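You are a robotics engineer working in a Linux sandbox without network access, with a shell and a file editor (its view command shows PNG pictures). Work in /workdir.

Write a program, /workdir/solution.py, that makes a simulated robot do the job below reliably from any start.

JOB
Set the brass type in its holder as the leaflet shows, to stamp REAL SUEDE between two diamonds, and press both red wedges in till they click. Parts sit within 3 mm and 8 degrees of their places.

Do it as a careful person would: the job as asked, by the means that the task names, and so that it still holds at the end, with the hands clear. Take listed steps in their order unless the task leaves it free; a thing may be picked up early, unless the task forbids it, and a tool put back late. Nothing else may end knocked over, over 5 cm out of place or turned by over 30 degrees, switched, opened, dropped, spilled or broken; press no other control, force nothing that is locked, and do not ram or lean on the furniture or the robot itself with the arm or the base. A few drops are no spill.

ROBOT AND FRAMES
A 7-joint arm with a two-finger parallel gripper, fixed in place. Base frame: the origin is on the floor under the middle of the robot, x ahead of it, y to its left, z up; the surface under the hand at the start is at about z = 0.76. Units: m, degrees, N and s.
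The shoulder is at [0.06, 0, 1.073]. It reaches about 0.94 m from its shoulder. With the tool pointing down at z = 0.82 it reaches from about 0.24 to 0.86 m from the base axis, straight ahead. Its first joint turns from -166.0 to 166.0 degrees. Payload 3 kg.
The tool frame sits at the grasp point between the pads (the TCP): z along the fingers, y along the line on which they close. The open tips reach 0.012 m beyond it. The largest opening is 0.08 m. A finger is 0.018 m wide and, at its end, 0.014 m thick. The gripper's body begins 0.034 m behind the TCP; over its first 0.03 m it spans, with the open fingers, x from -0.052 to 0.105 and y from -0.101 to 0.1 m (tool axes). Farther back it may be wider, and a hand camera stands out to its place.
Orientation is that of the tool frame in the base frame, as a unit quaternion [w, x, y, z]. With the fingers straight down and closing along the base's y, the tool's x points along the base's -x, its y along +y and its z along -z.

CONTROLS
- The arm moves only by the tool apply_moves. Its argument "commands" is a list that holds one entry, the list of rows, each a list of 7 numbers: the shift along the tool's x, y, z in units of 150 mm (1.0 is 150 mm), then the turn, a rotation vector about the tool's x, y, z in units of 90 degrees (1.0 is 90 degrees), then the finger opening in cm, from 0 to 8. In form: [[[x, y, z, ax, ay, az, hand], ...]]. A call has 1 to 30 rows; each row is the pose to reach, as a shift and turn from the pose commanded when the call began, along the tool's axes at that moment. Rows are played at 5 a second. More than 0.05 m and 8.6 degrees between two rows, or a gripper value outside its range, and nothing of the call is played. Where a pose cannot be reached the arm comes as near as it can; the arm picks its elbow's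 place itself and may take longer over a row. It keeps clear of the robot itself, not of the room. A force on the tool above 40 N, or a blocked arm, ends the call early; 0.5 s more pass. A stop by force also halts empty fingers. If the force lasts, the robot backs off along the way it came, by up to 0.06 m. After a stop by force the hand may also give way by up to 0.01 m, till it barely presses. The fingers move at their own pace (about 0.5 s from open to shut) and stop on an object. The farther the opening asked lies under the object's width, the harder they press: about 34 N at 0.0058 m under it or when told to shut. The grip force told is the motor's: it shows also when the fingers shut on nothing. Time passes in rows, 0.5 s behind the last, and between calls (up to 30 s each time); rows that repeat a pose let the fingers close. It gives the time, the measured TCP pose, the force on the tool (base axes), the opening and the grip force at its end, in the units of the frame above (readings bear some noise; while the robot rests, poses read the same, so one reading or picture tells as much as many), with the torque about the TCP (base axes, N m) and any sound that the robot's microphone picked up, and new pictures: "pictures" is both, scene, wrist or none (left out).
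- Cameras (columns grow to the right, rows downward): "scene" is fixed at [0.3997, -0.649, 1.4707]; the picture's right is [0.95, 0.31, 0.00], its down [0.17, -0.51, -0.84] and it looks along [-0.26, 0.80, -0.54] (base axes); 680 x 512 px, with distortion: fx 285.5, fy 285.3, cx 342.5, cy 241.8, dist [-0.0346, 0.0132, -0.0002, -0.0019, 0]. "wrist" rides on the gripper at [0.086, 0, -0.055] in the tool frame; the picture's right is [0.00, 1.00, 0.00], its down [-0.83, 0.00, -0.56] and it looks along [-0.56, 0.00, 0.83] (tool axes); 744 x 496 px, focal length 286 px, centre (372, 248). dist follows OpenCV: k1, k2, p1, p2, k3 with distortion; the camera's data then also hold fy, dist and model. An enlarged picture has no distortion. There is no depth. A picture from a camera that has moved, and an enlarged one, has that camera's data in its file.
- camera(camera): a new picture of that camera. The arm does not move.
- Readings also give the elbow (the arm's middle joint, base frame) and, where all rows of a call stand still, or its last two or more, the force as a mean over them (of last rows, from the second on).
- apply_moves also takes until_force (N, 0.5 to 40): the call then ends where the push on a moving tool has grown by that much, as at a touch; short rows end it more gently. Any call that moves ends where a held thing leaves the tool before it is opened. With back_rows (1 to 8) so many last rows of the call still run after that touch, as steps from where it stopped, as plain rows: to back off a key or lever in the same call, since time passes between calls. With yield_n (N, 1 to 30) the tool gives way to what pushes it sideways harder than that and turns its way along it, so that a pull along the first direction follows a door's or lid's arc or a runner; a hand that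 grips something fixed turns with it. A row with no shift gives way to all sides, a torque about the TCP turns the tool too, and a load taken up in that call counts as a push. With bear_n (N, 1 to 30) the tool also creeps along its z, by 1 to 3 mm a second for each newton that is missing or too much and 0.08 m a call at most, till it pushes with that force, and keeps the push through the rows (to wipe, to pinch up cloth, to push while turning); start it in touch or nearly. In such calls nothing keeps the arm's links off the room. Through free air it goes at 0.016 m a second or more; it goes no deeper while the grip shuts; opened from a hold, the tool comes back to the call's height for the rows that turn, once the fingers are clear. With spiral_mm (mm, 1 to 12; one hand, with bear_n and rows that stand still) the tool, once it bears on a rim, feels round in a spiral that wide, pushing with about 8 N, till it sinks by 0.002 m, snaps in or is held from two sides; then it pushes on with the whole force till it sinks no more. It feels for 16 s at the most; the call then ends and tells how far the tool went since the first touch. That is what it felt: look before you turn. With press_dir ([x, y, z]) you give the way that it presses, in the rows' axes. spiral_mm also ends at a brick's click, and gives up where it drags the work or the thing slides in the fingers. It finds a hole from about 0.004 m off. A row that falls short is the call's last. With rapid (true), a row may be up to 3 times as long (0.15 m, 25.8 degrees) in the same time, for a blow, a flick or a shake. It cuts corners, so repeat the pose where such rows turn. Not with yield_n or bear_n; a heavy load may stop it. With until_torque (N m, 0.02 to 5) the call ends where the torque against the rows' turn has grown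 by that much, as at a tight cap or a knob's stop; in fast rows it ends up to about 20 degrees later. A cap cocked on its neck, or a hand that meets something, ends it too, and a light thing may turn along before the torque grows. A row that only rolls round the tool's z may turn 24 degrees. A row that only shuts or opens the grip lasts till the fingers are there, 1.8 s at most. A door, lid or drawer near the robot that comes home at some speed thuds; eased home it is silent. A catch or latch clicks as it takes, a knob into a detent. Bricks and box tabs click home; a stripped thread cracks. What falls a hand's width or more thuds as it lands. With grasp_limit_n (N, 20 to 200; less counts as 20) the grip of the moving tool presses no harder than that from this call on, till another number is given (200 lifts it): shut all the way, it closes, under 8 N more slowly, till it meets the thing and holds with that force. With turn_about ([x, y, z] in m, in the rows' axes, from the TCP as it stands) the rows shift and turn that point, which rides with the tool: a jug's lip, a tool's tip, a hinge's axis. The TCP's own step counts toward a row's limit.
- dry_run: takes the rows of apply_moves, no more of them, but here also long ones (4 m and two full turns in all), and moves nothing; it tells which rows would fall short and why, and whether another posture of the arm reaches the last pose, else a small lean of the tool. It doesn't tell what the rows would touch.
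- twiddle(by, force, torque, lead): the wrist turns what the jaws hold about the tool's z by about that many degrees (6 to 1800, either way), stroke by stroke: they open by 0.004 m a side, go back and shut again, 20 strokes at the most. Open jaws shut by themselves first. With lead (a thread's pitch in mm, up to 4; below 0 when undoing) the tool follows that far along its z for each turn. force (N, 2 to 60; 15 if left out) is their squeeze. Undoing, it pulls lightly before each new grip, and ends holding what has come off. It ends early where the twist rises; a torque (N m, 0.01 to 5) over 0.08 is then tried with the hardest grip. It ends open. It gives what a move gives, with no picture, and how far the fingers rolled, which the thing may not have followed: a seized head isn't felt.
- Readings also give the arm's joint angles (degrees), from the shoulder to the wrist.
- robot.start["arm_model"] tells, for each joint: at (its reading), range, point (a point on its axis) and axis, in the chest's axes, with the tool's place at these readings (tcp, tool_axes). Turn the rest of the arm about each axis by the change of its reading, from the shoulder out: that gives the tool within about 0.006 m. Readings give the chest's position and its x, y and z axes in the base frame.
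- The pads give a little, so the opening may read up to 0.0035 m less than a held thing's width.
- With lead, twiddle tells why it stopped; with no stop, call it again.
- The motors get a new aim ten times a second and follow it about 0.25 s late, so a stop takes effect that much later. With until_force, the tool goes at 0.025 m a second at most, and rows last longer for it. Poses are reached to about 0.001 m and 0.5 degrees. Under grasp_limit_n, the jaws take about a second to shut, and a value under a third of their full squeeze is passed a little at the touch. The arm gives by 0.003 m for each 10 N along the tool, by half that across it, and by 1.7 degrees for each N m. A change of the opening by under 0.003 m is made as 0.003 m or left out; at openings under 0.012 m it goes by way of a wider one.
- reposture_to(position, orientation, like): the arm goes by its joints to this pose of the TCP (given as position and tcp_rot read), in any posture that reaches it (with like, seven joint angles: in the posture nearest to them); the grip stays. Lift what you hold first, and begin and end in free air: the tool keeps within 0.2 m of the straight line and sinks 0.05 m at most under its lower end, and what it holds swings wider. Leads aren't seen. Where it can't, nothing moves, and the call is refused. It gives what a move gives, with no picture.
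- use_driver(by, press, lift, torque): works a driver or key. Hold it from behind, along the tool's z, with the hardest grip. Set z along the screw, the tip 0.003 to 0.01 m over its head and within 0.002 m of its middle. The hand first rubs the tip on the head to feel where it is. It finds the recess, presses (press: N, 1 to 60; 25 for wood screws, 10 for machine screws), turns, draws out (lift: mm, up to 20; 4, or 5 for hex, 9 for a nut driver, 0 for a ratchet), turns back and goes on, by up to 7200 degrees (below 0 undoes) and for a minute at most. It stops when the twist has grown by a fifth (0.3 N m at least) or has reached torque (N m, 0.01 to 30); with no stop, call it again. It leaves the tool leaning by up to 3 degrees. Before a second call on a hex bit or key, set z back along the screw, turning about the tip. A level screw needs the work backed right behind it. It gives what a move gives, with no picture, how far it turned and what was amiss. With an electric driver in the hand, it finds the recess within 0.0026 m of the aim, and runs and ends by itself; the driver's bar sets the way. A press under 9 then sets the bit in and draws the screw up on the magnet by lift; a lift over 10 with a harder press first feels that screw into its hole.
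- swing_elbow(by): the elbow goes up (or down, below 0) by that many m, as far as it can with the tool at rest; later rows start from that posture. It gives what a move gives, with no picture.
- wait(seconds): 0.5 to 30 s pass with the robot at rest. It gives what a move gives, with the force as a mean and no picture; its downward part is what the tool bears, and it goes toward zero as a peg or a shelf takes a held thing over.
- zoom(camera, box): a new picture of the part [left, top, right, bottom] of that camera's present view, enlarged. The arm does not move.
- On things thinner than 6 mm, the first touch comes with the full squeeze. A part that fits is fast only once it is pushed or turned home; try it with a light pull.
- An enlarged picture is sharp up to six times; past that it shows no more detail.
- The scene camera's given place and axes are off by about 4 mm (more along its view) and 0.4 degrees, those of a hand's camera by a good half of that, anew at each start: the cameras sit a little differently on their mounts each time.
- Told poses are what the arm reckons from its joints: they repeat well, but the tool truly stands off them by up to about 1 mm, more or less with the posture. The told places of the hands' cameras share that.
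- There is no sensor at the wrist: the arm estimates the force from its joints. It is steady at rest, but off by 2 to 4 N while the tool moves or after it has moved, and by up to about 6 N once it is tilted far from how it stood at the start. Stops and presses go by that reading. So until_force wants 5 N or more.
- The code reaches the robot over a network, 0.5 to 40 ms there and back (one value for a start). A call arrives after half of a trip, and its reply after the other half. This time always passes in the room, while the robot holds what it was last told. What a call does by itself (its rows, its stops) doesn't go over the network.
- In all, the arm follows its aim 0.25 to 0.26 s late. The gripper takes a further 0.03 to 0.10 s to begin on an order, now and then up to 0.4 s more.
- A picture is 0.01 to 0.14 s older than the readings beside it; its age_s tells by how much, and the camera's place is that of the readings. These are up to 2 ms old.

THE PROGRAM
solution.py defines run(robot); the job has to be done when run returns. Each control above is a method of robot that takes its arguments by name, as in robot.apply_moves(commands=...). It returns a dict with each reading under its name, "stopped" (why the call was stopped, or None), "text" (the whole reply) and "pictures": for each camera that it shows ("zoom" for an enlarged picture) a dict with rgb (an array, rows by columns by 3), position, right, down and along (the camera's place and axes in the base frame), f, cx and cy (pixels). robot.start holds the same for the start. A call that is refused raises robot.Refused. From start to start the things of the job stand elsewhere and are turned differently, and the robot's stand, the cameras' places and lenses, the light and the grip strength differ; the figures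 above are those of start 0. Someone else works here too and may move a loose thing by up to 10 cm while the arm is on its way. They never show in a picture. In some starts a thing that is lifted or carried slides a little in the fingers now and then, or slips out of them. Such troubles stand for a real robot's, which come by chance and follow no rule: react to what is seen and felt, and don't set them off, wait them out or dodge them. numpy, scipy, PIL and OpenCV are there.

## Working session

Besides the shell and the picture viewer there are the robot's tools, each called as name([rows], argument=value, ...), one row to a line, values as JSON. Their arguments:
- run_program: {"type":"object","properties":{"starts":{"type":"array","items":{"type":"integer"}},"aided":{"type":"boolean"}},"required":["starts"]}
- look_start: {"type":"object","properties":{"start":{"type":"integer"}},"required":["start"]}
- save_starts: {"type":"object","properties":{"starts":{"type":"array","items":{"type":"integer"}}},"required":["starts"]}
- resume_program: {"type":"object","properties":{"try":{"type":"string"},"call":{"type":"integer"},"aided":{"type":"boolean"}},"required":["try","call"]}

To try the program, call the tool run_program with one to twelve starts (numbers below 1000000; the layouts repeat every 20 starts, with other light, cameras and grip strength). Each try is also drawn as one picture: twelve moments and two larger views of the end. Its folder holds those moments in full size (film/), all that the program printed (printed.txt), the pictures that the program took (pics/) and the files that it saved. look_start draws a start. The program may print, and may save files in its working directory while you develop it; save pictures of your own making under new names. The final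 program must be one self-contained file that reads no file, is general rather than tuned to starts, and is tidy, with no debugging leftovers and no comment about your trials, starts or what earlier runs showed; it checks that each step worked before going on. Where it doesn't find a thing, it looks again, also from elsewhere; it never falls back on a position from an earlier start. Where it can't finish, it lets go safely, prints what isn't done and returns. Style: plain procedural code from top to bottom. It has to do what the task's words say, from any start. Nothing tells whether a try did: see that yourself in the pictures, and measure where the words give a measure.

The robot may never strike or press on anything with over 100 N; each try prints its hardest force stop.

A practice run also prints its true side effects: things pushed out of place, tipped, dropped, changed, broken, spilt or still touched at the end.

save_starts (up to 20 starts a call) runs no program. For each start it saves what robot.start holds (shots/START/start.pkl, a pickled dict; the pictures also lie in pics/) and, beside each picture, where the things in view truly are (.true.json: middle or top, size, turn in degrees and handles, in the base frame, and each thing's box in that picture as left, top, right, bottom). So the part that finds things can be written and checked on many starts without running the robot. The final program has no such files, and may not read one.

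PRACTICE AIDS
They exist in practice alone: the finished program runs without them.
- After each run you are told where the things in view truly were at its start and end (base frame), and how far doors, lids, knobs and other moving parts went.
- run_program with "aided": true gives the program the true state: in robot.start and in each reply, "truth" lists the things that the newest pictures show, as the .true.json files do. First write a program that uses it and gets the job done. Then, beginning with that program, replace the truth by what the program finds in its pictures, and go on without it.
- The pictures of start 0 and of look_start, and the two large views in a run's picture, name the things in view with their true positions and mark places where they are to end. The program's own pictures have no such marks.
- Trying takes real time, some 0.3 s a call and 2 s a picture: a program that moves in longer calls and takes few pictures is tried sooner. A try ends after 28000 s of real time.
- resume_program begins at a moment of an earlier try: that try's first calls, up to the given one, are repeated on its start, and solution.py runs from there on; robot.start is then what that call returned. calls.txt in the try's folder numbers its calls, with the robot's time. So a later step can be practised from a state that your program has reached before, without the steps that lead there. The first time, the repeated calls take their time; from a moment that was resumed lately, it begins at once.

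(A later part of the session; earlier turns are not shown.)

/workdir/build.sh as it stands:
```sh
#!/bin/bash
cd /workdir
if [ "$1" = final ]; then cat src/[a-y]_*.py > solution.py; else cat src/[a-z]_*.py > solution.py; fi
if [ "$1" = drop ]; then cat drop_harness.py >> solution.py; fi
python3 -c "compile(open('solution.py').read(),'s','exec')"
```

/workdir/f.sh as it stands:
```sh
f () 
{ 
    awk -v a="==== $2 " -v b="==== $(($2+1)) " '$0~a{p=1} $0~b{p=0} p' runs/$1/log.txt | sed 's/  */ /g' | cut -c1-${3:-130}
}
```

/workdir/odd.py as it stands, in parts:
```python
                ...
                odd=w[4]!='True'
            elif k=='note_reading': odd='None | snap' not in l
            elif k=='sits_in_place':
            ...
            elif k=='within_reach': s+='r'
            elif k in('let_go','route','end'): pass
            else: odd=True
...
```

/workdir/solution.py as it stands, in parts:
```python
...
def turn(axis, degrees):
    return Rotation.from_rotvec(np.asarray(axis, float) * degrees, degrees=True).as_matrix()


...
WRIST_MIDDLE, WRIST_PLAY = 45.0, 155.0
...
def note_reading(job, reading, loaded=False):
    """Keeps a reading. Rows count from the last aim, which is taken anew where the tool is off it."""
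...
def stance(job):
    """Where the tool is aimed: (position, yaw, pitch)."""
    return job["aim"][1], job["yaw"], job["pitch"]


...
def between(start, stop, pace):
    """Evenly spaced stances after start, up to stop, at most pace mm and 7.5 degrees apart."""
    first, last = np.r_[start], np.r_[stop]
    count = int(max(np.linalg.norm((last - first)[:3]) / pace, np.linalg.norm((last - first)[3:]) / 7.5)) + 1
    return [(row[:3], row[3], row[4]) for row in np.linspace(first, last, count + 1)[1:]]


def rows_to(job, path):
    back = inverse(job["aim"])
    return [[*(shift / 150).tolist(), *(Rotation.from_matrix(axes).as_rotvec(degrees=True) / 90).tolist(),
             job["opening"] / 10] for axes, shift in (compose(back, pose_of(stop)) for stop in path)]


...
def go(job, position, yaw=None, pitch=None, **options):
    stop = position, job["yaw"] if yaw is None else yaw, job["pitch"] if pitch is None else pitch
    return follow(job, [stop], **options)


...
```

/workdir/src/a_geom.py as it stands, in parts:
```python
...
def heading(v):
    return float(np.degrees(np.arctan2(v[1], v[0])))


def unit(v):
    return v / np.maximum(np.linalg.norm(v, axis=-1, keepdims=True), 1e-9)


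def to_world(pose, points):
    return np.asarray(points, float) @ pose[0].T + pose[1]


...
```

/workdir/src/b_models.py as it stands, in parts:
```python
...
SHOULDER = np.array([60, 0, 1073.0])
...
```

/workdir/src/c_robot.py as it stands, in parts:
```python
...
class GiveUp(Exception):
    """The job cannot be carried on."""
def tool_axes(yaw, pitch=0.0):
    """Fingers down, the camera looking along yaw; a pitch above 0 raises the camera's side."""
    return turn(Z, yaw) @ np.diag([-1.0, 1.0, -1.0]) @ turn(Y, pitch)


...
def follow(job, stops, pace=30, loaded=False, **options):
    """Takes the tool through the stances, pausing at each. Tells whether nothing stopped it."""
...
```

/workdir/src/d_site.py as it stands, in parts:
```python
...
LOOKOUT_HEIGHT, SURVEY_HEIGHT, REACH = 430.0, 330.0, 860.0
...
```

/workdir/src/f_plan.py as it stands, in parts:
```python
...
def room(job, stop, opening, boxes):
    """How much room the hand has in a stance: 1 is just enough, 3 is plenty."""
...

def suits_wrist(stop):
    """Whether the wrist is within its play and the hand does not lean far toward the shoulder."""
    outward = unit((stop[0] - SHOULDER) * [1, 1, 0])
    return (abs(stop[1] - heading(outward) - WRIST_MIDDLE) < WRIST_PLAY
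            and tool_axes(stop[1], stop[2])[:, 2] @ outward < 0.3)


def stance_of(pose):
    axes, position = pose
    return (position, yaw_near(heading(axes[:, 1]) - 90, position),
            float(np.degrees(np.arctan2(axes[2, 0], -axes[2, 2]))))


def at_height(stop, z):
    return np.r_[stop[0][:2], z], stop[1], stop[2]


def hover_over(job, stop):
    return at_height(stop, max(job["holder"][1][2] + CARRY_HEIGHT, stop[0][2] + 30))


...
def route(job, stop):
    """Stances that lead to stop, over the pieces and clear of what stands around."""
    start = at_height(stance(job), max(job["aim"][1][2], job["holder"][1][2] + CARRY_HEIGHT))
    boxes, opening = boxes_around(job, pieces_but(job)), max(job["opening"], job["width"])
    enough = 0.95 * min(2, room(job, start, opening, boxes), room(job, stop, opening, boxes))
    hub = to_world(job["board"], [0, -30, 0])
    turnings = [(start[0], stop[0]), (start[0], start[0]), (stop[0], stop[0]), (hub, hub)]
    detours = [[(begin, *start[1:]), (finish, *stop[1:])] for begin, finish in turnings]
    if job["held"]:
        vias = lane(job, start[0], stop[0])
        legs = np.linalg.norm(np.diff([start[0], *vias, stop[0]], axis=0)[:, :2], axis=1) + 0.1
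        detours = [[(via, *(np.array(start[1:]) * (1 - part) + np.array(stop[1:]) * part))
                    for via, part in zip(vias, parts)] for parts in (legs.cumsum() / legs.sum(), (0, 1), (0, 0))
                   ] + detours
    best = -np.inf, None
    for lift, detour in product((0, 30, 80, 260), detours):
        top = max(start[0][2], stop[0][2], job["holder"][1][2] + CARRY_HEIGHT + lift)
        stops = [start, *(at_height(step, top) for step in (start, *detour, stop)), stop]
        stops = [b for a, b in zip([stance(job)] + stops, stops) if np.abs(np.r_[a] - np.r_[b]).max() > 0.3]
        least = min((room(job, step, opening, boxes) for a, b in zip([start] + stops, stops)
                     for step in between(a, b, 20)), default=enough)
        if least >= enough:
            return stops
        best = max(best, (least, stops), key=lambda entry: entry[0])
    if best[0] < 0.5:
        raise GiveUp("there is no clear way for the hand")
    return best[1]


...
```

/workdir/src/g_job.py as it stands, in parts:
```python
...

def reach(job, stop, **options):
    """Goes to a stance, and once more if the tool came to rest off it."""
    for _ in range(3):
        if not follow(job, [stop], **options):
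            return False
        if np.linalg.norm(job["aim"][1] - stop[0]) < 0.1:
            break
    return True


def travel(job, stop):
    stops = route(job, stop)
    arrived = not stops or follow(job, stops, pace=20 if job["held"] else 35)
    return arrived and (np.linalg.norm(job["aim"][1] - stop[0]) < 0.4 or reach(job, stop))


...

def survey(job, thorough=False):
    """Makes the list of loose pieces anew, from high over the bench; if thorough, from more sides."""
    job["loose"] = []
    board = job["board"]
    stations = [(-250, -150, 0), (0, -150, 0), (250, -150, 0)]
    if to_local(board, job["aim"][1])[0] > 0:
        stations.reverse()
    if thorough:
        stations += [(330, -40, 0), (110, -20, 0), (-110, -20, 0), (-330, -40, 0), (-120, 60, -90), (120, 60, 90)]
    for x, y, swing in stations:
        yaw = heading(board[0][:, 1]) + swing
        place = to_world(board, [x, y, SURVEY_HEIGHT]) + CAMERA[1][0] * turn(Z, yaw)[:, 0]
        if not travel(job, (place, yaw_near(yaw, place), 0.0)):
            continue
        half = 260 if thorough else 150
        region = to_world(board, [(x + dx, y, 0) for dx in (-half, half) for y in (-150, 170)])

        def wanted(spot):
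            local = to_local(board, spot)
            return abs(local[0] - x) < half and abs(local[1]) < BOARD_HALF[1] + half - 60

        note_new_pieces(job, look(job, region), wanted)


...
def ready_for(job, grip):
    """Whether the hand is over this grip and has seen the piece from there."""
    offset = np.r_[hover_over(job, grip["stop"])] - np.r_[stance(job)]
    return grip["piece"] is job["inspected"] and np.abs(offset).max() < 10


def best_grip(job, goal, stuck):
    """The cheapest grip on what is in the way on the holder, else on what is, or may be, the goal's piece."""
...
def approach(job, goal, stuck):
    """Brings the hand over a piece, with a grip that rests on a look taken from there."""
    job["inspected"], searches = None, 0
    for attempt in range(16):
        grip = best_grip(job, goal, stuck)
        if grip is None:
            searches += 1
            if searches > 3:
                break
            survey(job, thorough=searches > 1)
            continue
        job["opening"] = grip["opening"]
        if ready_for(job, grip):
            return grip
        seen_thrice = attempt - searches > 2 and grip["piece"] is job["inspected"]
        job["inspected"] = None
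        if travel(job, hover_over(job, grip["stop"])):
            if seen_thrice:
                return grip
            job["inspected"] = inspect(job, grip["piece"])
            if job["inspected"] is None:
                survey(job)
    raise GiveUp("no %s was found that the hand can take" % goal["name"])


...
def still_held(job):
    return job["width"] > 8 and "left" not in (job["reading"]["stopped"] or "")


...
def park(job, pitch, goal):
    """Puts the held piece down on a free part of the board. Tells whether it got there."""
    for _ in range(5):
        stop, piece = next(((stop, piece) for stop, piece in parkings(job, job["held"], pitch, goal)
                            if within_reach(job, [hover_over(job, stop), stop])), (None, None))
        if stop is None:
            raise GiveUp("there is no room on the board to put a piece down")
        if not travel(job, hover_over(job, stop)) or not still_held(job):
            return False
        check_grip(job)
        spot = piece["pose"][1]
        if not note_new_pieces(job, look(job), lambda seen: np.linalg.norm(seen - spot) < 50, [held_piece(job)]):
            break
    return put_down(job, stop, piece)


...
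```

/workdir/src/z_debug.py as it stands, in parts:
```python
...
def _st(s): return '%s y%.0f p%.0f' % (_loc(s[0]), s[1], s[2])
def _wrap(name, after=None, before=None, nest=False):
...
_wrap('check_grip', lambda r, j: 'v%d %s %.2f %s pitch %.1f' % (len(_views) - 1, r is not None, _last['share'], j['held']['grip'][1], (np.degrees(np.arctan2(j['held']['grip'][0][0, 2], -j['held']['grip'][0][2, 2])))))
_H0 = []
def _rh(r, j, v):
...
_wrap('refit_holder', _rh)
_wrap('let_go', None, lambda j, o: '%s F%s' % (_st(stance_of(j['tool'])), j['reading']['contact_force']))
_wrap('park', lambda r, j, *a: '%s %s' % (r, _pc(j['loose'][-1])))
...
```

```bash
cd /workdir && python3 odd.py 019 | cut -c1-220 | head -70; . ./f.sh; f 019_start52 13 200 | head -60
```

```text
## 019_start51 551.0  end 14
   [1 diamond]  93.7 inspect -> v38 None 
   [1 diamond]  108.6 survey -> v58 n=17 wedge[300.6 -20.1 8.1] up[-0.9 -0.4 -0. ] 1.36; spacer[162.1 85.1 -3. ] up[ 0.1 1. -0. ] 1.45; E[194.5 12.2 11. ] y-53 1.84; P[155.4 -35.5 11. ]
   [5 L]  224.7 note_reading -> stopped in row 5: TOUCH | None | F[0.0, -1.2, -1.3] w11.4 [-59.9 -85.6 23.6] 
   [12 diamond]  483.5 check_row -> None [-0.4 -0.4 -0.2 -1.1 -0.8 -0.7 -0.5 -0.3 -0.6 -0.7 -0.5 -0.2 -1.6] 
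    .s ..s .s .s .s .m.s r.rtR.s .s rr..s .s .s .s .m.s .t.s
## 019_start52 1052.2  end 13
   [5 L]  198.4 note_reading -> stopped in row 5: TOUCH | None | F[1.1, 0.4, 0.1] w11.3 [-61.8 -85.1 23.6] 
   [9 E]  309.6 note_reading -> stopped in row 10: the held thing left the tool | None | F[0.2, 2.0, -0.1] w0.0 [-75.9 -47.5 68.6] 
   [9 E]  309.6 insert -> False 
   [9 E]  320.9 survey -> v99 n=9 E[-104.3 -41.2 11. ] y-1 1.73; B[-155.8 -101. 11. ] y0 1.76; diamond[-198.8 30.8 11. ] y-0 1.68; wedge[283.2 -35.1 10.2] y90 1.38; P[154.6 -34.9 
   [11 E]  392.0 note_reading -> stopped in row 5: TOUCH | None | F[-0.6, -0.2, 1.0] w11.3 [-61.5 -85.3 23.5] 
   [13 wedge]  567.0 note_reading -> stopped in row 8: TOUCH | None | F[-0.7, -0.7, 7.7] w15.4 [ 7.8 -117.4 43.6] 
   [13 wedge]  582.8 sits_in_place -> v151 False 0.23 [ 0.36 -0.21 1.98] 
   [13 wedge]  587.1 note_new_pieces -> B[-153.1 -102.9 11.6] y1 1.68 
   [13 wedge]  590.6 note_new_pieces -> wedge[ -5.3 -120.4 10.7] y168 1.12 
   [13 wedge]  594.4 note_new_pieces -> spacer[282.9 -93.7 9.5] y116 0.83 
   [13 wedge]  594.4 survey -> v161 n=6 B[-153.1 -102.9 11.6] y1 1.68; wedge[ -5.3 -120.4 10.7] y168 1.12; F[240.3 -32.2 11.1] y1 1.68; P[154.8 -33.2 11.2] y1 1.71; type[295.5 -92.6 8.
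   [13 wedge]  627.6 sits_in_place -> v167 False 0.36 [ 0.62 -0.23 1.99] 
   [13 wedge]  634.5 note_new_pieces -> wedge[-51.5 -81.7 10.3] y131 1.37 
   [13 wedge]  637.9 survey -> v172 n=1 wedge[-51.5 -81.7 10.3] y131 1.37 
    .s .s .s r.s .s .m.s .s .s .s .s.s .s .m.s .m.s .mr.R.Rm.RmR.sR.rr.sR.RmR.RmR.RmR.RmR.RmR.RmR.RmR.RmR.RmR.RmR.RmR.RmR.RmR.RmR.RmR.RmR.RmR.RmR.RmR.RmR.RmR.RmR.RmR.Rm
## 019_start54 518.1  end 14
   [2 R]  140.9 sits_in_place -> v47 True 0.81 [-1.57 0.41 -0.02] 
   [13 wedge]  502.3 sits_in_place -> v118 True 0.90 [ 1.62 -0.42 1.75] 
    .s .s .s .s .s .m.s .m.s .s .s .s .s .s .s .m.s
 474.4 set_piece ==== 13 wedge
 474.4 route -> [281.5 -34.4 140.1] y-45 p-28 > [281.5 -34.4 68. ] y-45 p-28 
 479.6 inspect -> v131 wedge[284.2 -34.2 9.9] y90 1.38 
 488.1 pick -> True move [282.3 -34.2 24.5] y-45 p-28 cost 2.2 open 26 w15.4 
 488.1 route -> [250. -82. 68.] y-7 p-28 > [100.1 -86.1 68. ] y90 p-28 
 493.0 check_grip -> v133 True 0.78 [ 5.14 -0.03 13.24] pitch -27.9 
 496.7 let_go [ 99.9 -86.9 24.3] y90 p-28 F[0.9, 0.4, 1.3]
 499.9 park -> True wedge[ 98.8 -84.8 10.2] y-135 0.00 
 499.9 within_reach -> no [ 97.4 -83.4 23.8] y90 p-0 
 503.4 inspect -> v135 wedge[ 98.9 -85.2 10.3] y44 1.34 
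 503.4 within_reach -> no [100.3 -86.7 23.9] y89 p0 
 503.4 within_reach -> no [ 97.5 -83.8 23.9] y89 p0 
 503.4 within_reach -> no [100.3 -86.7 23.9] y89 p0 
 503.4 within_reach -> no [ 97.5 -83.8 23.9] y89 p0 
 503.4 within_reach -> no [ 97.4 -86.6 23.9] y179 p-0 
 503.4 within_reach -> no [100.3 -83.8 23.9] y179 p-0 
 503.4 within_reach -> no [ 97.4 -86.6 23.9] y-1 p0 
 503.4 within_reach -> no [100.3 -83.8 23.9] y-1 p0 
 503.4 within_reach -> no [ 97.4 -86.6 23.9] y179 p-0 
 503.4 within_reach -> no [100.3 -83.8 23.9] y179 p-0 
 503.4 within_reach -> no [ 97.4 -86.6 23.9] y-1 p0 
 503.4 within_reach -> no [100.3 -83.8 23.9] y-1 p0 
 503.4 within_reach -> no [ 98.9 -85.2 22. ] y89 p0 
 503.4 within_reach -> no [ 98.9 -85.2 22. ] y89 p0 
 503.4 within_reach -> no [102.4 -88.8 22. ] y89 p0 
 503.4 within_reach -> no [ 95.4 -81.7 22. ] y89 p0 
 503.4 within_reach -> no [ 98.9 -85.2 22. ] y179 p0 
 503.4 within_reach -> no [ 98.9 -85.2 22. ] y-1 p0 
 503.4 within_reach -> no [102.4 -88.8 22. ] y89 p0 
 503.4 within_reach -> no [ 95.4 -81.7 22. ] y89 p0 
 503.4 within_reach -> no [ 98.2 -84.5 23.9] y89 p15 
 503.4 route -> [100.1 -88.2 68. ] y90 p-2 > [ 99.6 -86. 68. ] y89 p-15 
 505.8 inspect -> v137 wedge[ 99.6 -85.5 10.1] y44 1.38 
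 505.8 within_reach -> no [101. -87. 23.7] y89 p0 
 505.8 within_reach -> no [ 98.2 -84.1 23.7] y89 p0 
 505.8 within_reach -> no [ 98.2 -86.9 23.7] y179 p-0 
 505.8 within_reach -> no [101. -84.1 23.7] y179 p-0 
 505.8 within_reach -> no [ 98.2 -86.9 23.7] y-1 p0 
 505.8 within_reach -> no [101. -84.1 23.7] y-1 p0 
 505.8 within_reach -> no [101. -87. 23.7] y89 p0 
 505.8 within_reach -> no [ 98.2 -84.1 23.7] y89 p0 
 505.8 within_reach -> no [ 98.2 -86.9 23.7] y179 p-0 
 505.8 within_reach -> no [101. -84.1 23.7] y179 p-0 
 505.8 within_reach -> no [ 98.2 -86.9 23.7] y-1 p0 
 505.8 within_reach -> no [101. -84.1 23.7] y-1 p0 
 514.2 pick -> True move [100.3 -86.3 23.8] y89 p-15 cost 1.6 open 26 w15.4 
 515.6 check_grip -> v139 True 0.78 [ 2.64 -0.03 12.95] pitch -15.0 
 519.4 let_go [ 59.2 -85.5 23.8] y90 p-15 F[2.3, 1.5, -0.8]
 522.6 park -> True wedge[ 58.8 -84.8 10.2] y45 0.00 
 526.0 inspect -> v141 wedge[ 58.3 -84.6 10.1] y45 1.33 
 526.0 within_reach -> no [ 59.7 -86. 23.7] y90 p0 
 526.0 within_reach -> no [ 56.8 -83.2 23.7] y90 p0 
 526.0 within_reach -> no [ 59.7 -86. 23.7] y90 p0 
 526.0 within_reach -> no [ 56.8 -83.2 23.7] y90 p0 
 526.0 within_reach -> no [ 56.9 -86. 23.7] y0 p0 
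 526.0 within_reach -> no [ 59.7 -83.2 23.7] y0 p0 
 526.0 within_reach -> no [ 56.9 -86. 23.7] y180 p-0 
 526.0 within_reach -> no [ 59.7 -83.2 23.7] y180 p-0 
 526.0 within_reach -> no [ 56.9 -86. 23.7] y0 p0 
 526.0 within_reach -> no [ 59.7 -83.2 23.7] y0 p0 
```

```bash
cd /workdir && ls runs/019_start52 | head; grep -n "" runs/019_start52/calls.txt | sed -n '395,470p' | cut -c1-200
```

```text
calls.txt
film
film.png
log.txt
pics
printed.txt
solution.py
views.pkl
395:395 444.0 s apply_moves
396:396 445.5 s apply_moves
397:397 445.5 s dry_run
398:398 448.5 s apply_moves
399:399 448.5 s zoom
400:400 448.6 s camera
401:401 448.7 s dry_run
402:402 449.4 s apply_moves
403:403 451.1 s apply_moves
404:404 452.4 s apply_moves
405:405 455.1 s apply_moves
406:406 456.6 s apply_moves
407:407 461.6 s apply_moves
408:408 461.6 s zoom
409:409 461.8 s camera
410:410 462.6 s apply_moves
411:411 463.9 s apply_moves
412:412 466.4 s apply_moves
413:413 467.7 s apply_moves
414:414 469.2 s apply_moves
415:415 470.5 s apply_moves
416:416 470.5 s zoom
417:417 474.4 s apply_moves
418:418 474.4 s zoom
419:419 474.5 s zoom
420:420 474.6 s zoom
421:421 474.8 s zoom
422:422 475.0 s dry_run
423:423 478.9 s apply_moves
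424:424 479.6 s apply_moves
425:425 479.6 s zoom
426:426 480.1 s camera
427:427 480.2 s dry_run
428:428 480.9 s apply_moves
429:429 482.6 s apply_moves
430:430 483.9 s apply_moves
431:431 486.6 s apply_moves
432:432 488.1 s apply_moves
433:433 488.3 s dry_run
434:434 493.0 s apply_moves
435:435 493.0 s zoom
436:436 493.1 s camera
437:437 495.2 s apply_moves
438:438 496.7 s apply_moves
439:439 498.4 s apply_moves
440:440 499.9 s apply_moves
441:441 499.9 s dry_run
442:442 499.9 s dry_run
443:443 501.3 s apply_moves
444:444 502.0 s apply_moves
445:445 502.8 s apply_moves
446:446 503.4 s apply_moves
447:447 503.4 s zoom
448:448 504.0 s camera
449:449 504.1 s dry_run
450:450 504.1 s dry_run
451:451 504.1 s dry_run
452:452 504.1 s dry_run
453:453 504.1 s dry_run
454:454 504.1 s dry_run
455:455 504.1 s dry_run
456:456 504.1 s dry_run
457:457 504.1 s dry_run
458:458 504.1 s dry_run
459:459 504.1 s dry_run
460:460 504.1 s dry_run
461:461 504.2 s dry_run
462:462 504.2 s dry_run
463:463 504.2 s dry_run
464:464 504.2 s dry_run
465:465 504.2 s dry_run
466:466 504.2 s dry_run
467:467 504.2 s dry_run
468:468 504.2 s dry_run
469:469 504.2 s dry_run
470:470 504.2 s dry_run
```

View /workdir/runs/019_start52/film.png

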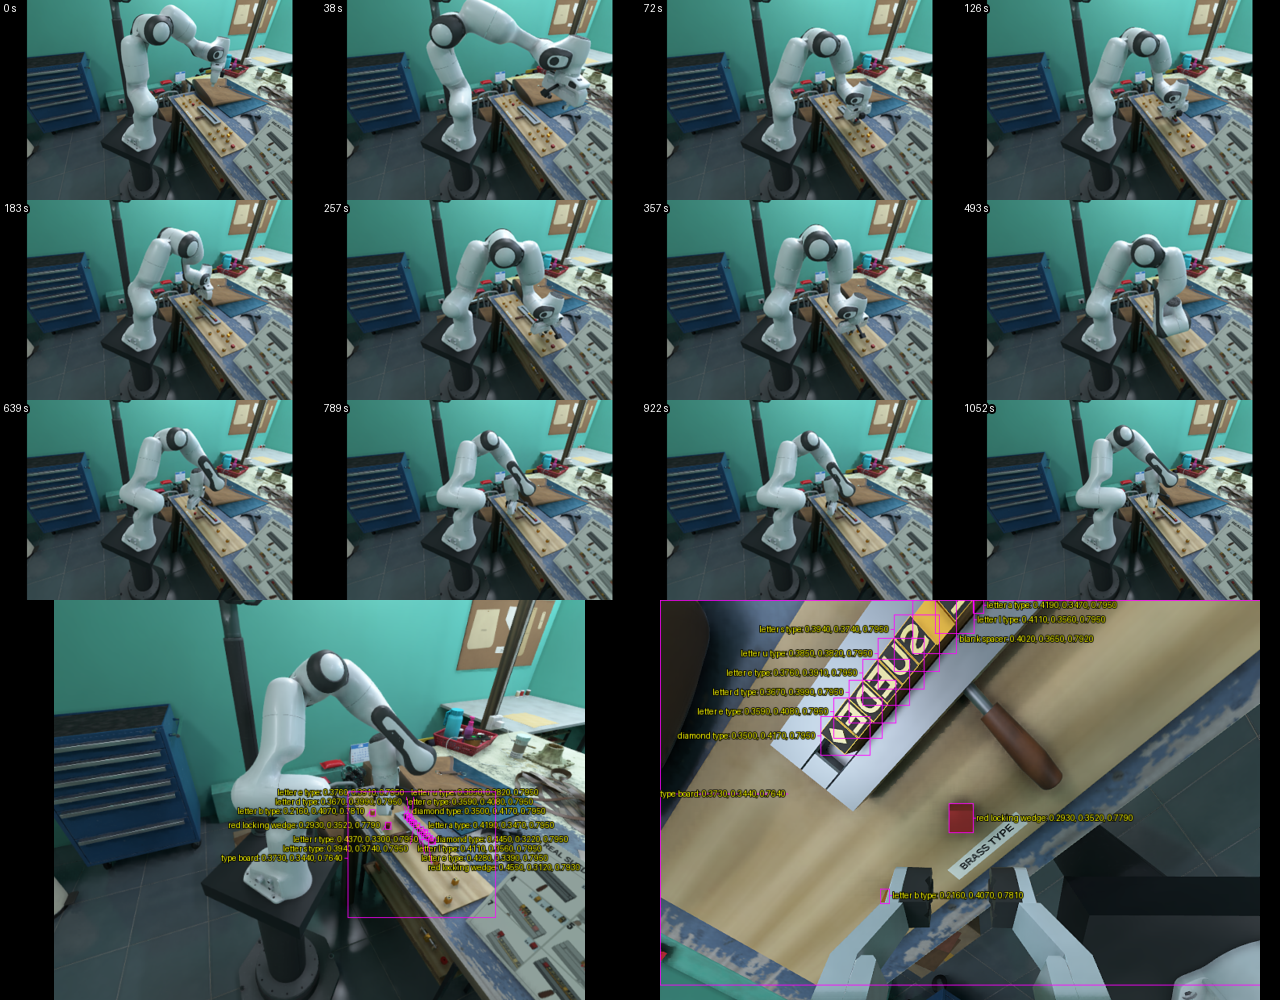

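```bash
cd /workdir && ./build.sh final && cat >> solution.py <<'EOF'

def run(robot):
    job = {"robot": robot, "aim": (np.eye(3), np.zeros(3)), "yaw": 0.0, "pitch": 0.0, "opening": 26, "mount": np.zeros(6)}
    r = robot.wait(seconds=0.5)
    note_reading(job, r)
    print([k for k in r], r['text'][-600:])
    p, yaw, pitch = stance(job)
    print(p, yaw, pitch)
    for stop in [(p, yaw, 0), (p - 44*Z, yaw, 0), (p, yaw - 90, 0)]:
        path = between(stance(job), stop, 60)
        d = robot.dry_run(commands=[rows_to(job, path[::-5][::-1])]); print(d['text'])
    r = robot.swing_elbow(by=0.3); print(r['text'][:700])
    for stop in [(p, yaw, 0), (p - 44*Z, yaw, 0), (p, yaw - 90, 0)]:
        path = between(stance(job), stop, 60)
        d = robot.dry_run(commands=[rows_to(job, path[::-5][::-1])]); print(d['text'])
EOF
```

```text
(no output)
```

resume_program(try="019_start52", call=440)

```text
start 52: the program ran to its end; ended at 502 s after 8 calls; force stops 0; side effects: none; picture: runs/020_start52/film.png
truly, at the start (base frame, m): diamond type middle [0.279, 0.531, 0.781], turned -45.0 degrees; letter r type middle [0.466, 0.158, 0.781], turned -45.0 degrees; letter e type middle [0.186, 0.438, 0.781], turned -45.0 degrees; letter a type middle [0.153, 0.557, 0.781], turned -78.0 degrees; letter l type middle [0.31, 0.501, 0.781], turned -45.0 degrees; blank spacer middle [0.546, 0.221, 0.778], turned 26.0 degrees; letter s type middle [0.513, 0.204, 0.781], turned -45.0 degrees; letter u type middle [0.233, 0.484, 0.781], turned -45.0 degrees; letter e type middle [0.22, 0.511, 0.781], turned 87.0 degrees; letter d type middle [0.436, 0.188, 0.781], turned -45.0 degrees; letter e type middle [0.559, 0.251, 0.781], turned -45.0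 degrees; diamond type middle [0.529, 0.281, 0.781], turned -45.0 degrees; red locking wedge middle [0.263, 0.454, 0.779], turned -45.0 degrees; red locking wedge middle [0.573, 0.144, 0.779], turned -45.0 degrees; type holder middle [0.368, 0.34, 0.781], turned -45.0 degrees; type board middle [0.373, 0.344, 0.764], turned -45.0 degrees
truly, at the end (base frame, m): letter r type middle [0.437, 0.33, 0.795], turned -45.0 degrees; letter a type middle [0.419, 0.347, 0.795], turned -45.0 degrees; letter l type middle [0.411, 0.356, 0.795], turned -45.0 degrees; blank spacer middle [0.402, 0.365, 0.792], turned -45.0 degrees; letter s type middle [0.394, 0.374, 0.795], turned -45.0 degrees; letter u type middle [0.385, 0.382, 0.795], turned -45.0 degrees; letter e type middle [0.428, 0.339, 0.795], turned -45.0 degrees; diamond type middle [0.445, 0.322, 0.795], turned -45.0 degrees; red locking wedge middle [0.455, 0.312, 0.793], turned -135.0 degrees; red locking wedge middle [0.407, 0.239, 0.779], turned 89.0 degrees; letter p type middle [0.482, 0.235, 0.781], turned -45.0 degrees; type board middle [0.373, 0.344, 0.764], turned -45.0 degrees; type holder middle [0.369, 0.34, 0.781], turned -45.0 degrees; letter f type middle [0.543, 0.174, 0.781], turned -45.0 degrees; letter o type middle [0.527, 0.097, 0.781], turned -45.0 degrees; letter b type middle [0.216, 0.407, 0.781], turned -45.0 degrees
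['stopped', 'text', 'time', 'position', 'tcp_rot', 'contact_force', 'mean force', 'moment', 'width', 'grip_force', 'joint angles', 'elbow', 'chest position', 'chest axes', 'pictures'] time: 500.9
position: [0.4069, 0.2371, 0.8363]
tcp_rot: [0.173, -0.686, 0.687, 0.169]
contact_force: [-0.4, 0.4, -2.3]
mean force: [-0.37, 0.42, -2.37]
moment: [-0.03, -0.04, -0.15]
width: 0.0244
grip_force: 0.0
joint angles: [12.8, 24.9, -1.8, 136.9, -111.3, -30.4, 37.2]
elbow: [0.263, 0.0429, 1.325]
chest position: [-0.0001, -0.0, 1.0729]
chest axes: [[1.0, 0.0, 0.0], [0.0, 1.0, 0.0], [0.0, 0.0, 1.0]]
[406.9 237.1 836.3] 89.84311550694554 -27.974680402348373
would fall short: row 1 (row 1: joint 5, 6 at its end (1 is at the shoulder); short by 0.001 m and 3.0 degrees; another posture of the arm reaches the last pose)
every row is in reach
would fall short: row 3 (row 3: joint 6, 7 at its end (1 is at the shoulder); short by 0.002 m and 33.0 degrees; another posture of the arm reaches the last pose)
time: 501.7
position: [0.4069, 0.2371, 0.8363]
tcp_rot: [0.173, -0.686, 0.687, 0.169]
contact_force: [-0.4, 0.4, -2.4]
moment: [-0.04, -0.04, -0.14]
width: 0.0244
grip_force: 0.1
joint angles: [12.8, 24.9, -1.7, 136.9, -111.3, -30.4, 37.2]
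elbow: [0.263, 0.0429, 1.325]
out of reach, approached as far as the arm can: row 1
chest position: [-0.0001, -0.0, 1.0729]
chest axes: [[1.0, 0.0, 0.0], [0.0, 1.0, 0.0], [0.0, 0.0, 1.0]]
would fall short: row 1 (row 1: joint 5, 6 at its end (1 is at the shoulder); short by 0.001 m and 3.0 degrees; another posture of the arm reaches the last pose)
every row is in reach
would fall short: row 3 (row 3: joint 6, 7 at its end (1 is at the shoulder); short by 0.002 m and 33.0 degrees; another posture of the arm reaches the last pose)
```

```bash
cd /workdir
python3 - <<'EOF'
import re
p='src/g_job.py'; s=open(p).read()
s=s.replace('''def reach(job, stop, **options):
    """Goes to a stance, and once more if the tool came to rest off it."""
    for _ in range(3):
        if not follow(job, [stop], **options):
            return False
        if np.linalg.norm(job["aim"][1] - stop[0]) < 0.1:
            break
    return True


def travel(job, stop):
    stops = route(job, stop)
    arrived = not stops or follow(job, stops, pace=20 if job["held"] else 35)
    return arrived and (np.linalg.norm(job["aim"][1] - stop[0]) < 0.4 or reach(job, stop))
''','''def off_by(job, stop):
    """The most, in mm or degrees, by which the tool is off this stance."""
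    return np.abs(np.r_[stop] - np.r_[stance(job)]).max()


def reach(job, stop, **options):
    """Goes to a stance, and again if the tool came to rest off it. Tells whether it got there."""
    for _ in range(3):
        if not follow(job, [stop], **options):
            return False
        if off_by(job, stop) < 0.1:
            break
    return off_by(job, stop) < 1.8


def travel(job, stop):
    stops = route(job, stop)
    arrived = not stops or follow(job, stops, pace=20 if job["held"] else 35)
    return arrived and (off_by(job, stop) < 0.4 or reach(job, stop))
''')
s=s.replace('''def survey(job, thorough=False):
    """Makes the list of loose pieces anew, from high over the bench; if thorough, from more sides."""
    job["loose"] = []
''','''def straighten_arm(job):
    """If the wrist has flipped over or the elbow has swung out, takes up the plain posture again, high up."""
    roll, bend = job["reading"]["joint angles"][4:6]
    outward = unit((job["tool"][1] - SHOULDER) * [1, 1, 0])
    swung = np.cross(outward, np.array(job["reading"]["elbow"]) * 1000 - SHOULDER)[2]
    if bend > -5 and abs(roll) < 60 + 2 * abs(job["pitch"]) and abs(swung) < 180:
        return
    place = to_world(job["board"], [0, -60, LOOKOUT_HEIGHT])
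    follow(job, [at_height(stance(job), place[2]), (place, job["yaw"], job["pitch"])])
    job["yaw"] = yaw = heading(place - SHOULDER)
    x, y, z, w = Rotation.from_matrix(tool_axes(yaw)).as_quat().tolist()
    note_reading(job, job["robot"].reposture_to(position=(place / 1000).tolist(), orientation=[w, x, y, z],
                                                like=[yaw, 0, 0, 100, 0, 80, 0]))


def survey(job, thorough=False):
    """Makes the list of loose pieces anew, from high over the bench; if thorough, from more sides."""
    straighten_arm(job)
    job["loose"] = []
''')
s=s.replace('''    offset = np.r_[hover_over(job, grip["stop"])] - np.r_[stance(job)]
    return grip["piece"] is job["inspected"] and np.abs(offset).max() < 10
''','''    return grip["piece"] is job["inspected"] and off_by(job, hover_over(job, grip["stop"])) < 10
''')
s=s.replace('''    for attempt in range(16):
        grip = best_grip(job, goal, stuck)
''','''    for attempt in range(16):
        if job["inspected"] is None:
            straighten_arm(job)
        grip = best_grip(job, goal, stuck)
''')
s=s.replace('''        if stop is None:
            raise GiveUp("there is no room on the board to put a piece down")
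        if not travel(job, hover_over(job, stop)) or not still_held(job):
''','''        if stop is None or not travel(job, hover_over(job, stop)) or not still_held(job):
''')
open(p,'w').write(s)
p='src/z_debug.py'; s=open(p).read()
s=s.replace('''_H0 = []''','''def _js(j):
    o = unit((j['tool'][1] - SHOULDER) * [1, 1, 0]); return '%s sw %.0f p%.0f' % (np.round(j['reading']['joint angles']).astype(int).tolist(), np.cross(o, np.array(j['reading']['elbow']) * 1000 - SHOULDER)[2], j['pitch'])
_t0 = [0]
def _sb(j): _t0[0] = j['reading']['time']; return _js(j)
_wrap('straighten_arm', lambda r, j: 'MOVED ' + _js(j) if j['reading']['time'] > _t0[0] else None, _sb)
_wrap('reach', lambda r, j, s, **k: None if r or j['reading']['stopped'] else 'SHORT %.1f %s' % (off_by(j, s), _js(j)))
_H0 = []''')
s=s.replace("_st(stance_of(j['tool'])), j['reading']['contact_force']))","_st(stance_of(j['tool'])), j['reading']['contact_force']) + _js(j))")
open(p,'w').write(s)
p='odd.py'; s=open(p).read()
s=s.replace("elif k in('let_go','route','end'): pass","elif k=='straighten_arm': odd='MOVED' in l\n            elif k in('let_go','route','end'): pass")
s=s.replace("odd='None | snap' not in l","odd='None | snap' not in l and not re.search(r'TOUCH.* (2[234]|1[67])\\.\\d\\]',l)")
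open(p,'w').write(s)
EOF
./build.sh dev
```

```text
(no output)
```

run_program(starts=[52])

```text
start 52: the program ran to its end; ended at 461 s after 414 calls; force stops 0; side effects: none; picture: runs/021_start52/film.png
truly, at the start (base frame, m): diamond type middle [0.279, 0.531, 0.781], turned -45.0 degrees; letter r type middle [0.466, 0.158, 0.781], turned -45.0 degrees; letter e type middle [0.186, 0.438, 0.781], turned -45.0 degrees; letter a type middle [0.153, 0.557, 0.781], turned -78.0 degrees; letter l type middle [0.31, 0.501, 0.781], turned -45.0 degrees; blank spacer middle [0.546, 0.221, 0.778], turned 26.0 degrees; letter s type middle [0.513, 0.204, 0.781], turned -45.0 degrees; letter u type middle [0.233, 0.484, 0.781], turned -45.0 degrees; letter e type middle [0.22, 0.511, 0.781], turned 87.0 degrees; letter d type middle [0.436, 0.188, 0.781], turned -45.0 degrees; letter e type middle [0.559, 0.251, 0.781], turned -45.0 degrees; diamond type middle [0.529, 0.281, 0.781], turned -45.0 degrees; red locking wedge middle [0.263, 0.454, 0.779], turned -45.0 degrees; red locking wedge middle [0.573, 0.144, 0.779], turned -45.0 degrees; type holder middle [0.368, 0.34, 0.781], turned -45.0 degrees; type board middle [0.373, 0.344, 0.764], turned -45.0 degrees
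truly, at the end (base frame, m): diamond type middle [0.35, 0.416, 0.795], turned -45.0 degrees; letter r type middle [0.436, 0.33, 0.795], turned -45.0 degrees; letter e type middle [0.428, 0.339, 0.795], turned -45.0 degrees; letter a type middle [0.42, 0.347, 0.795], turned -45.0 degrees; letter l type middle [0.411, 0.356, 0.795], turned -45.0 degrees; blank spacer middle [0.402, 0.365, 0.792], turned -45.0 degrees; letter s type middle [0.393, 0.373, 0.795], turned -45.0 degrees; letter u type middle [0.385, 0.382, 0.795], turned -45.0 degrees; letter e type middle [0.359, 0.408, 0.795], turned -45.0 degrees; letter d type middle [0.367, 0.399, 0.795], turned -45.0 degrees; letter e type middle [0.376, 0.391, 0.795], turned -45.0 degrees; diamond type middle [0.445, 0.321, 0.795], turned -45.0 degrees; red locking wedge middle [0.455, 0.312, 0.793], turned -135.0 degrees; red locking wedge middle [0.34, 0.427, 0.793], turned -45.0 degrees; type holder middle [0.368, 0.34, 0.781], turned -45.0 degrees; type board middle [0.373, 0.344, 0.764], turned -45.0 degrees
Done: the row is set and both wedges have clicked.
```

```bash
cd /workdir && python3 odd.py 021 | cut -c1-220 | head -30; grep -E "straighten|let_go" runs/021_start52/log.txt | sed 's/  */ /g' | cut -c1-130 | tail -22; . ./f.sh; f 021_start52 13 200 | head -30
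```

```text
## 021_start52 460.9  end 14
    .s .s .s .s .s .m.s .s .s .s .s .s .s .m.s .s
 182.2 straighten_arm [13, 19, 29, 137, -19, 27, -78] sw -55 p-1
 201.1 let_go [-60.5 -85.1 25.3] y0 p-0 F[-0.5, 1.3, 0.6][49, 16, 6, 151, -7, 14, 61] sw -13 p0
 204.2 straighten_arm [48, 8, 8, 152, -3, 20, 59] sw -7 p0
 225.8 let_go [15.6 0.2 38.2] y135 p-0 F[-1.3, 2.6, -2.0][25, 22, 18, 136, -17, 24, -77] sw -43 p-0
 228.6 straighten_arm [23, 18, 21, 137, -14, 27, -80] sw -39 p-0
 251.0 let_go [ 1.6 0.6 37.5] y135 p-0 F[-1.6, 0.9, -1.2][26, 23, 19, 136, -18, 24, -75] sw -45 p-0
 253.6 straighten_arm [24, 18, 22, 137, -14, 27, -77] sw -40 p-0
 274.2 let_go [-9.5 -0.2 39. ] y135 p0 F[0.4, 2.4, -1.1][28, 22, 19, 136, -18, 23, -74] sw -45 p0
 276.8 straighten_arm [26, 18, 21, 137, -15, 27, -76] sw -39 p0
 296.8 let_go [-21.6 0.4 38.1] y135 p0 F[-2.0, 0.2, -1.6][29, 23, 19, 136, -18, 23, -72] sw -45 p0
 299.8 straighten_arm [27, 18, 22, 137, -15, 27, -74] sw -40 p0
 321.9 let_go [-34.2 0.5 37.6] y135 p-0 F[-2.7, -1.6, -0.9][30, 23, 20, 136, -18, 23, -70] sw -47 p-0
 324.9 straighten_arm [27, 19, 22, 136, -15, 28, -72] sw -42 p-0
 346.4 let_go [-46.2 -0.4 39.4] y136 p-0 F[0.5, 0.7, -0.1][28, 23, 22, 136, -20, 24, -69] sw -53 p-0
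 349.4 straighten_arm [26, 19, 25, 136, -17, 27, -71] sw -48 p-0
 371.4 let_go [-59.8 -0. 39.6] y-45 p-0 F[2.0, 0.8, -1.5][61, 22, -6, 136, 6, 23, 96] sw 15 p-0
 374.0 straighten_arm [62, 17, -7, 136, 4, 26, 96] sw 12 p-0
 390.8 let_go [-149.9 4. 22.4] y90 p0 F[-0.5, 0.1, 2.7][46, 28, 16, 129, -18, 25, -13] sw -45 p0
 394.0 straighten_arm [44, 22, 19, 131, -14, 30, -15] sw -40 p0
 413.3 let_go [-71.2 -0.6 37.2] y-45 p-0 F[0.1, 5.0, -0.2][61, 22, -5, 135, 4, 23, 98] sw 11 p-0
 420.5 straighten_arm [51, 2, -3, 144, 0, 34, 3] sw 0 p0
 443.4 let_go [-83.4 0.4 39.9] y-45 p-0 F[-1.2, 0.5, 1.9][70, 23, -12, 134, 11, 25, 94] sw 28 p-0
 420.5 set_piece ==== 13 wedge
 420.5 straighten_arm [51, 2, -3, 144, 0, 34, 3] sw 0 p0
 420.5 route -> [281.9 -34.7 140.1] y-45 p-0 > [281.9 -34.7 68. ] y-45 p-0 
 424.7 inspect -> v113 wedge[283.8 -34. 10.6] y90 1.35 
 433.3 pick -> True set [281.8 -34. 24.2] y-45 p0 cost 2.6 open 26 w15.4 
 433.3 route -> [275. 20. 68.] y-45 p0 > [-75. 20. 68.] y-45 p0 > [-83.7 -0. 68. ] y-45 p0 > [-83.7 -0. 67.4] y-45 p0 
 439.3 check_grip -> v115 True 0.80 [-2.07 -0.02 13.35] pitch -0.2 
 439.3 refit_holder -> True 0.70 [ 0.26 0.36 -0.17] -45.08 
 443.4 let_go [-83.4 0.4 39.9] y-45 p-0 F[-1.2, 0.5, 1.9][70, 23, -12, 134, 11, 25, 94] sw 28 p-0
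 446.2 sits_in_place -> v117 True 0.93 [-0.32 -0.39 1.85] 
 454.5 note_reading -> None | snap | F[0.1, -4.4, 13.8] w0.0 [-84.3 1.3 46.9] 
 456.9 press_wedge -> True 
 456.9 route -> [-84.4 0. 140. ] y-45 p0 > [ 0. -35. 140.] y45 p0 
 460.9 check_row -> None [-0.4 -0.1 0.1 0.3 0.6 0.6 0.9 0.5 -0. -0. -0. 0.2 0.3 0.1] 
 460.9 end 14
```

```bash
cd /workdir && python3 - <<'EOF'
p='src/f_plan.py'; s=open(p).read()
s=s.replace('''def suits_wrist(stop):
    """Whether the wrist is within its play and the hand does not lean far toward the shoulder."""
    outward = unit((stop[0] - SHOULDER) * [1, 1, 0])
    return (abs(stop[1] - heading(outward) - WRIST_MIDDLE) < WRIST_PLAY
            and tool_axes(stop[1], stop[2])[:, 2] @ outward < 0.3)
''','''def lean(stop):
    """How far the hand leans toward the shoulder, which brings the wrist near to flipping over."""
    return tool_axes(stop[1], stop[2])[:, 2] @ unit((stop[0] - SHOULDER) * [1, 1, 0])


def suits_wrist(stop):
    return abs(stop[1] - heading(stop[0] - SHOULDER) - WRIST_MIDDLE) < WRIST_PLAY and lean(stop) < 0.3
''')
s=s.replace('''    best = -np.inf, None
    for lift, detour in product((0, 30, 80, 260), detours):
''','''    if abs(start[2]) + abs(stop[2]) > 8:
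        detours = [way for detour in detours for way in (detour, [(place, yaw, 0.0) for place, yaw, _ in detour])]
    best, most = (-np.inf, None), max(lean(start), lean(stop), 0.1) + 0.03
    for lift, detour in product((0, 30, 80, 260), detours):
''')
s=s.replace('''        least = min((room(job, step, opening, boxes) for a, b in zip([start] + stops, stops)
                     for step in between(a, b, 20)), default=enough)
''','''        steps = [step for a, b in zip([start] + stops, stops) for step in between(a, b, 20)]
        least = min((min(room(job, step, opening, boxes), 3 if lean(step) < most else 0.6) for step in steps),
                    default=enough)
''')
open(p,'w').write(s)
EOF
./build.sh final && cat >> solution.py <<'EOF'

def run(robot):
    job = {"robot": robot, "aim": (np.eye(3), np.zeros(3)), "yaw": 0.0, "pitch": 0.0, "opening": 26, "mount": np.zeros(6), "board": (turn(Z,-45), np.array([373,344,769.]))}
    note_reading(job, robot.wait(seconds=0.5))
    print(stance(job), job['reading']['joint angles'], job['reading']['elbow'])
    straighten_arm(job)
    print(stance(job), job['reading']['joint angles'], job['reading']['elbow'], job['reading']['text'][-200:])
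    go(job, to_world(job['board'], [0,-60,100]))
    print(stance(job), job['reading']['joint angles'], job['reading']['elbow'])
EOF
```

```text
(no output)
```

resume_program(try="019_start52", call=440)

```text
start 52: the program ran to its end; ended at 510 s after 4 calls; force stops 0; side effects: none; picture: runs/022_start52/film.png
truly, at the start (base frame, m): diamond type middle [0.279, 0.531, 0.781], turned -45.0 degrees; letter r type middle [0.466, 0.158, 0.781], turned -45.0 degrees; letter e type middle [0.186, 0.438, 0.781], turned -45.0 degrees; letter a type middle [0.153, 0.557, 0.781], turned -78.0 degrees; letter l type middle [0.31, 0.501, 0.781], turned -45.0 degrees; blank spacer middle [0.546, 0.221, 0.778], turned 26.0 degrees; letter s type middle [0.513, 0.204, 0.781], turned -45.0 degrees; letter u type middle [0.233, 0.484, 0.781], turned -45.0 degrees; letter e type middle [0.22, 0.511, 0.781], turned 87.0 degrees; letter d type middle [0.436, 0.188, 0.781], turned -45.0 degrees; letter e type middle [0.559, 0.251, 0.781], turned -45.0 degrees; diamond type middle [0.529, 0.281, 0.781], turned -45.0 degrees; red locking wedge middle [0.263, 0.454, 0.779], turned -45.0 degrees; red locking wedge middle [0.573, 0.144, 0.779], turned -45.0 degrees; type holder middle [0.368, 0.34, 0.781], turned -45.0 degrees; type board middle [0.373, 0.344, 0.764], turned -45.0 degrees
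truly, at the end (base frame, m): diamond type middle [0.35, 0.417, 0.795], turned 135.0 degrees; letter r type middle [0.437, 0.33, 0.795], turned -45.0 degrees; letter a type middle [0.419, 0.347, 0.795], turned -45.0 degrees; letter l type middle [0.411, 0.356, 0.795], turned -45.0 degrees; blank spacer middle [0.402, 0.365, 0.792], turned -45.0 degrees; letter s type middle [0.394, 0.374, 0.795], turned -45.0 degrees; letter u type middle [0.385, 0.382, 0.795], turned -45.0 degrees; letter e type middle [0.428, 0.339, 0.795], turned -45.0 degrees; letter e type middle [0.376, 0.391, 0.795], turned -45.0 degrees; diamond type middle [0.445, 0.322, 0.795], turned -45.0 degrees; red locking wedge middle [0.455, 0.312, 0.793], turned -135.0 degrees; red locking wedge middle [0.407, 0.239, 0.779], turned 89.0 degrees; type board middle [0.373, 0.344, 0.764], turned -45.0 degrees; type holder middle [0.369, 0.34, 0.781], turned -45.0 degrees; letter b type middle [0.216, 0.407, 0.781], turned -45.0 degrees; letter p type middle [0.482, 0.235, 0.781], turned -45.0 degrees
(array([406.9, 237.1, 836.3]), 89.84311550694554, -27.974680402348373) [12.8, 24.9, -1.8, 136.9, -111.3, -30.4, 37.2] [0.263, 0.0429, 1.325]
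(array([ 330.2,  302.1, 1198.8]), 48.00642304319337, -0.046590114165053105) [45.9, -28.0, 1.8, 127.9, 0.9, 80.0, -0.7] [0.0058, -0.0519, 1.3911] e: 0.0
joint angles: [45.9, -28.0, 1.8, 127.9, 0.9, 80.0, -0.7]
elbow: [0.0058, -0.0519, 1.3911]
chest position: [-0.0001, -0.0, 1.0729]
chest axes: [[1.0, 0.0, 0.0], [0.0, 1.0, 0.0], [0.0, 0.0, 1.0]]
(array([331.3, 300.6, 868.8]), np.float64(48.00638050428686), -0.0) [43.6, -0.3, 4.4, 155.4, 0.1, 24.9, -0.2] [0.1139, 0.06, 1.3888]
```

```bash
cd /workdir && ./build.sh drop
```

```text
(no output)
```

run_program(starts=[55,56])

```text
start 55: the program ran to its end; ended at 1531 s after 1288 calls; force stops 0; side effects: none; picture: runs/023_start55/film.png
truly, at the start (base frame, m): diamond type middle [0.202, 0.655, 0.781], turned 126.0 degrees; letter r type middle [0.406, 0.31, 0.781], turned 99.0 degrees; letter e type middle [0.115, 0.579, 0.781], turned -45.0 degrees; letter a type middle [0.106, 0.703, 0.781], turned -41.0 degrees; letter l type middle [0.239, 0.642, 0.781], turned -45.0 degrees; blank spacer middle [0.409, 0.203, 0.766], turned -103.0 degrees; letter s type middle [0.442, 0.346, 0.781], turned -45.0 degrees; letter u type middle [0.162, 0.626, 0.781], turned -45.0 degrees; letter e type middle [0.136, 0.669, 0.781], turned 77.0 degrees; letter d type middle [0.356, 0.339, 0.781], turned -132.0 degrees; letter e type middle [0.489, 0.392, 0.781], turned -45.0 degrees; diamond type middle [0.458, 0.423, 0.781], turned -45.0 degrees; red locking wedge middle [0.192, 0.595, 0.779], turned -45.0 degrees; red locking wedge middle [0.503, 0.285, 0.779], turned -45.0 degrees; letter o type middle [0.456, 0.238, 0.781], turned -45.0 degrees; letter f type middle [0.472, 0.315, 0.781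], turned -45.0 degrees
truly, at the end (base frame, m): diamond type middle [0.375, 0.463, 0.795], turned 135.0 degrees; letter r type middle [0.366, 0.471, 0.795], turned -45.0 degrees; letter e type middle [0.286, 0.497, 0.781], turned -135.0 degrees; letter a type middle [0.349, 0.489, 0.795], turned -45.0 degrees; letter l type middle [0.341, 0.497, 0.795], turned -45.0 degrees; blank spacer middle [0.332, 0.506, 0.792], turned -45.0 degrees; letter s type middle [0.323, 0.514, 0.795], turned -45.0 degrees; letter u type middle [0.315, 0.523, 0.795], turned -45.0 degrees; letter e type middle [0.306, 0.531, 0.795], turned -45.0 degrees; letter d type middle [0.224, 0.515, 0.777], turned -45.0 degrees; letter e type middle [0.357, 0.48, 0.795], turned -45.0 degrees; diamond type middle [0.115, 0.592, 0.781], turned 90.0 degrees; red locking wedge middle [0.384, 0.453, 0.793], turned -135.0 degrees; type holder middle [0.298, 0.482, 0.781], turned -45.0 degrees; letter p type middle [0.412, 0.376, 0.781], turned -45.0 degrees; type board middle [0.302, 0.486, 0.764], turned -45.0 degrees
Not done: no D was found that the hand can take. Still to set: D, E, diamond, wedge.

start 56: the program ran to its end; ended at 1655 s after 1444 calls; force stops 0; side effects: none; picture: runs/023_start56/film.png
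truly, at the start (base frame, m): diamond type middle [0.279, 0.531, 0.781], turned -45.0 degrees; letter r type middle [0.466, 0.158, 0.781], turned -45.0 degrees; letter e type middle [0.186, 0.462, 0.781], turned -106.0 degrees; letter a type middle [0.172, 0.545, 0.781], turned -45.0 degrees; letter l type middle [0.31, 0.501, 0.781], turned -45.0 degrees; blank spacer middle [0.631, 0.231, 0.778], turned -108.0 degrees; letter s type middle [0.513, 0.204, 0.781], turned -45.0 degrees; letter u type middle [0.233, 0.484, 0.781], turned -45.0 degrees; letter e type middle [0.202, 0.515, 0.781], turned -45.0 degrees; letter d type middle [0.436, 0.188, 0.781], turned -45.0 degrees; letter e type middle [0.559, 0.251, 0.781], turned -45.0 degrees; diamond type middle [0.542, 0.288, 0.781], turned 83.0 degrees; red locking wedge middle [0.263, 0.454, 0.779], turned -45.0 degrees; red locking wedge middle [0.577, 0.164, 0.777], turned 148.0 degrees; letter b type middle [0.216, 0.407, 0.781], turned -45.0 degrees
truly, at the end (base frame, m): diamond type middle [0.445, 0.321, 0.795], turned 135.0 degrees; letter r type middle [0.436, 0.33, 0.795], turned -45.0 degrees; letter e type middle [0.359, 0.406, 0.795], turned -45.0 degrees; letter a type middle [0.419, 0.347, 0.795], turned -45.0 degrees; letter l type middle [0.41, 0.355, 0.795], turned -45.0 degrees; blank spacer middle [0.401, 0.364, 0.792], turned 135.0 degrees; letter s type middle [0.393, 0.373, 0.795], turned -45.0 degrees; letter u type middle [0.384, 0.381, 0.795], turned -45.0 degrees; letter e type middle [0.376, 0.389, 0.795], turned -45.0 degrees; letter d type middle [0.367, 0.398, 0.795], turned -45.0 degrees; letter e type middle [0.427, 0.338, 0.795], turned -45.0 degrees; diamond type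 middle [0.35, 0.414, 0.795], turned 135.0 degrees; red locking wedge middle [0.455, 0.312, 0.793], turned 135.0 degrees; red locking wedge middle [0.339, 0.426, 0.793], turned -135.0 degrees; type holder middle [0.368, 0.339, 0.781], turned -45.0 degrees; type board middle [0.373, 0.344, 0.764], turned -45.0 degrees
Done: the row is set and both wedges have clicked.
```

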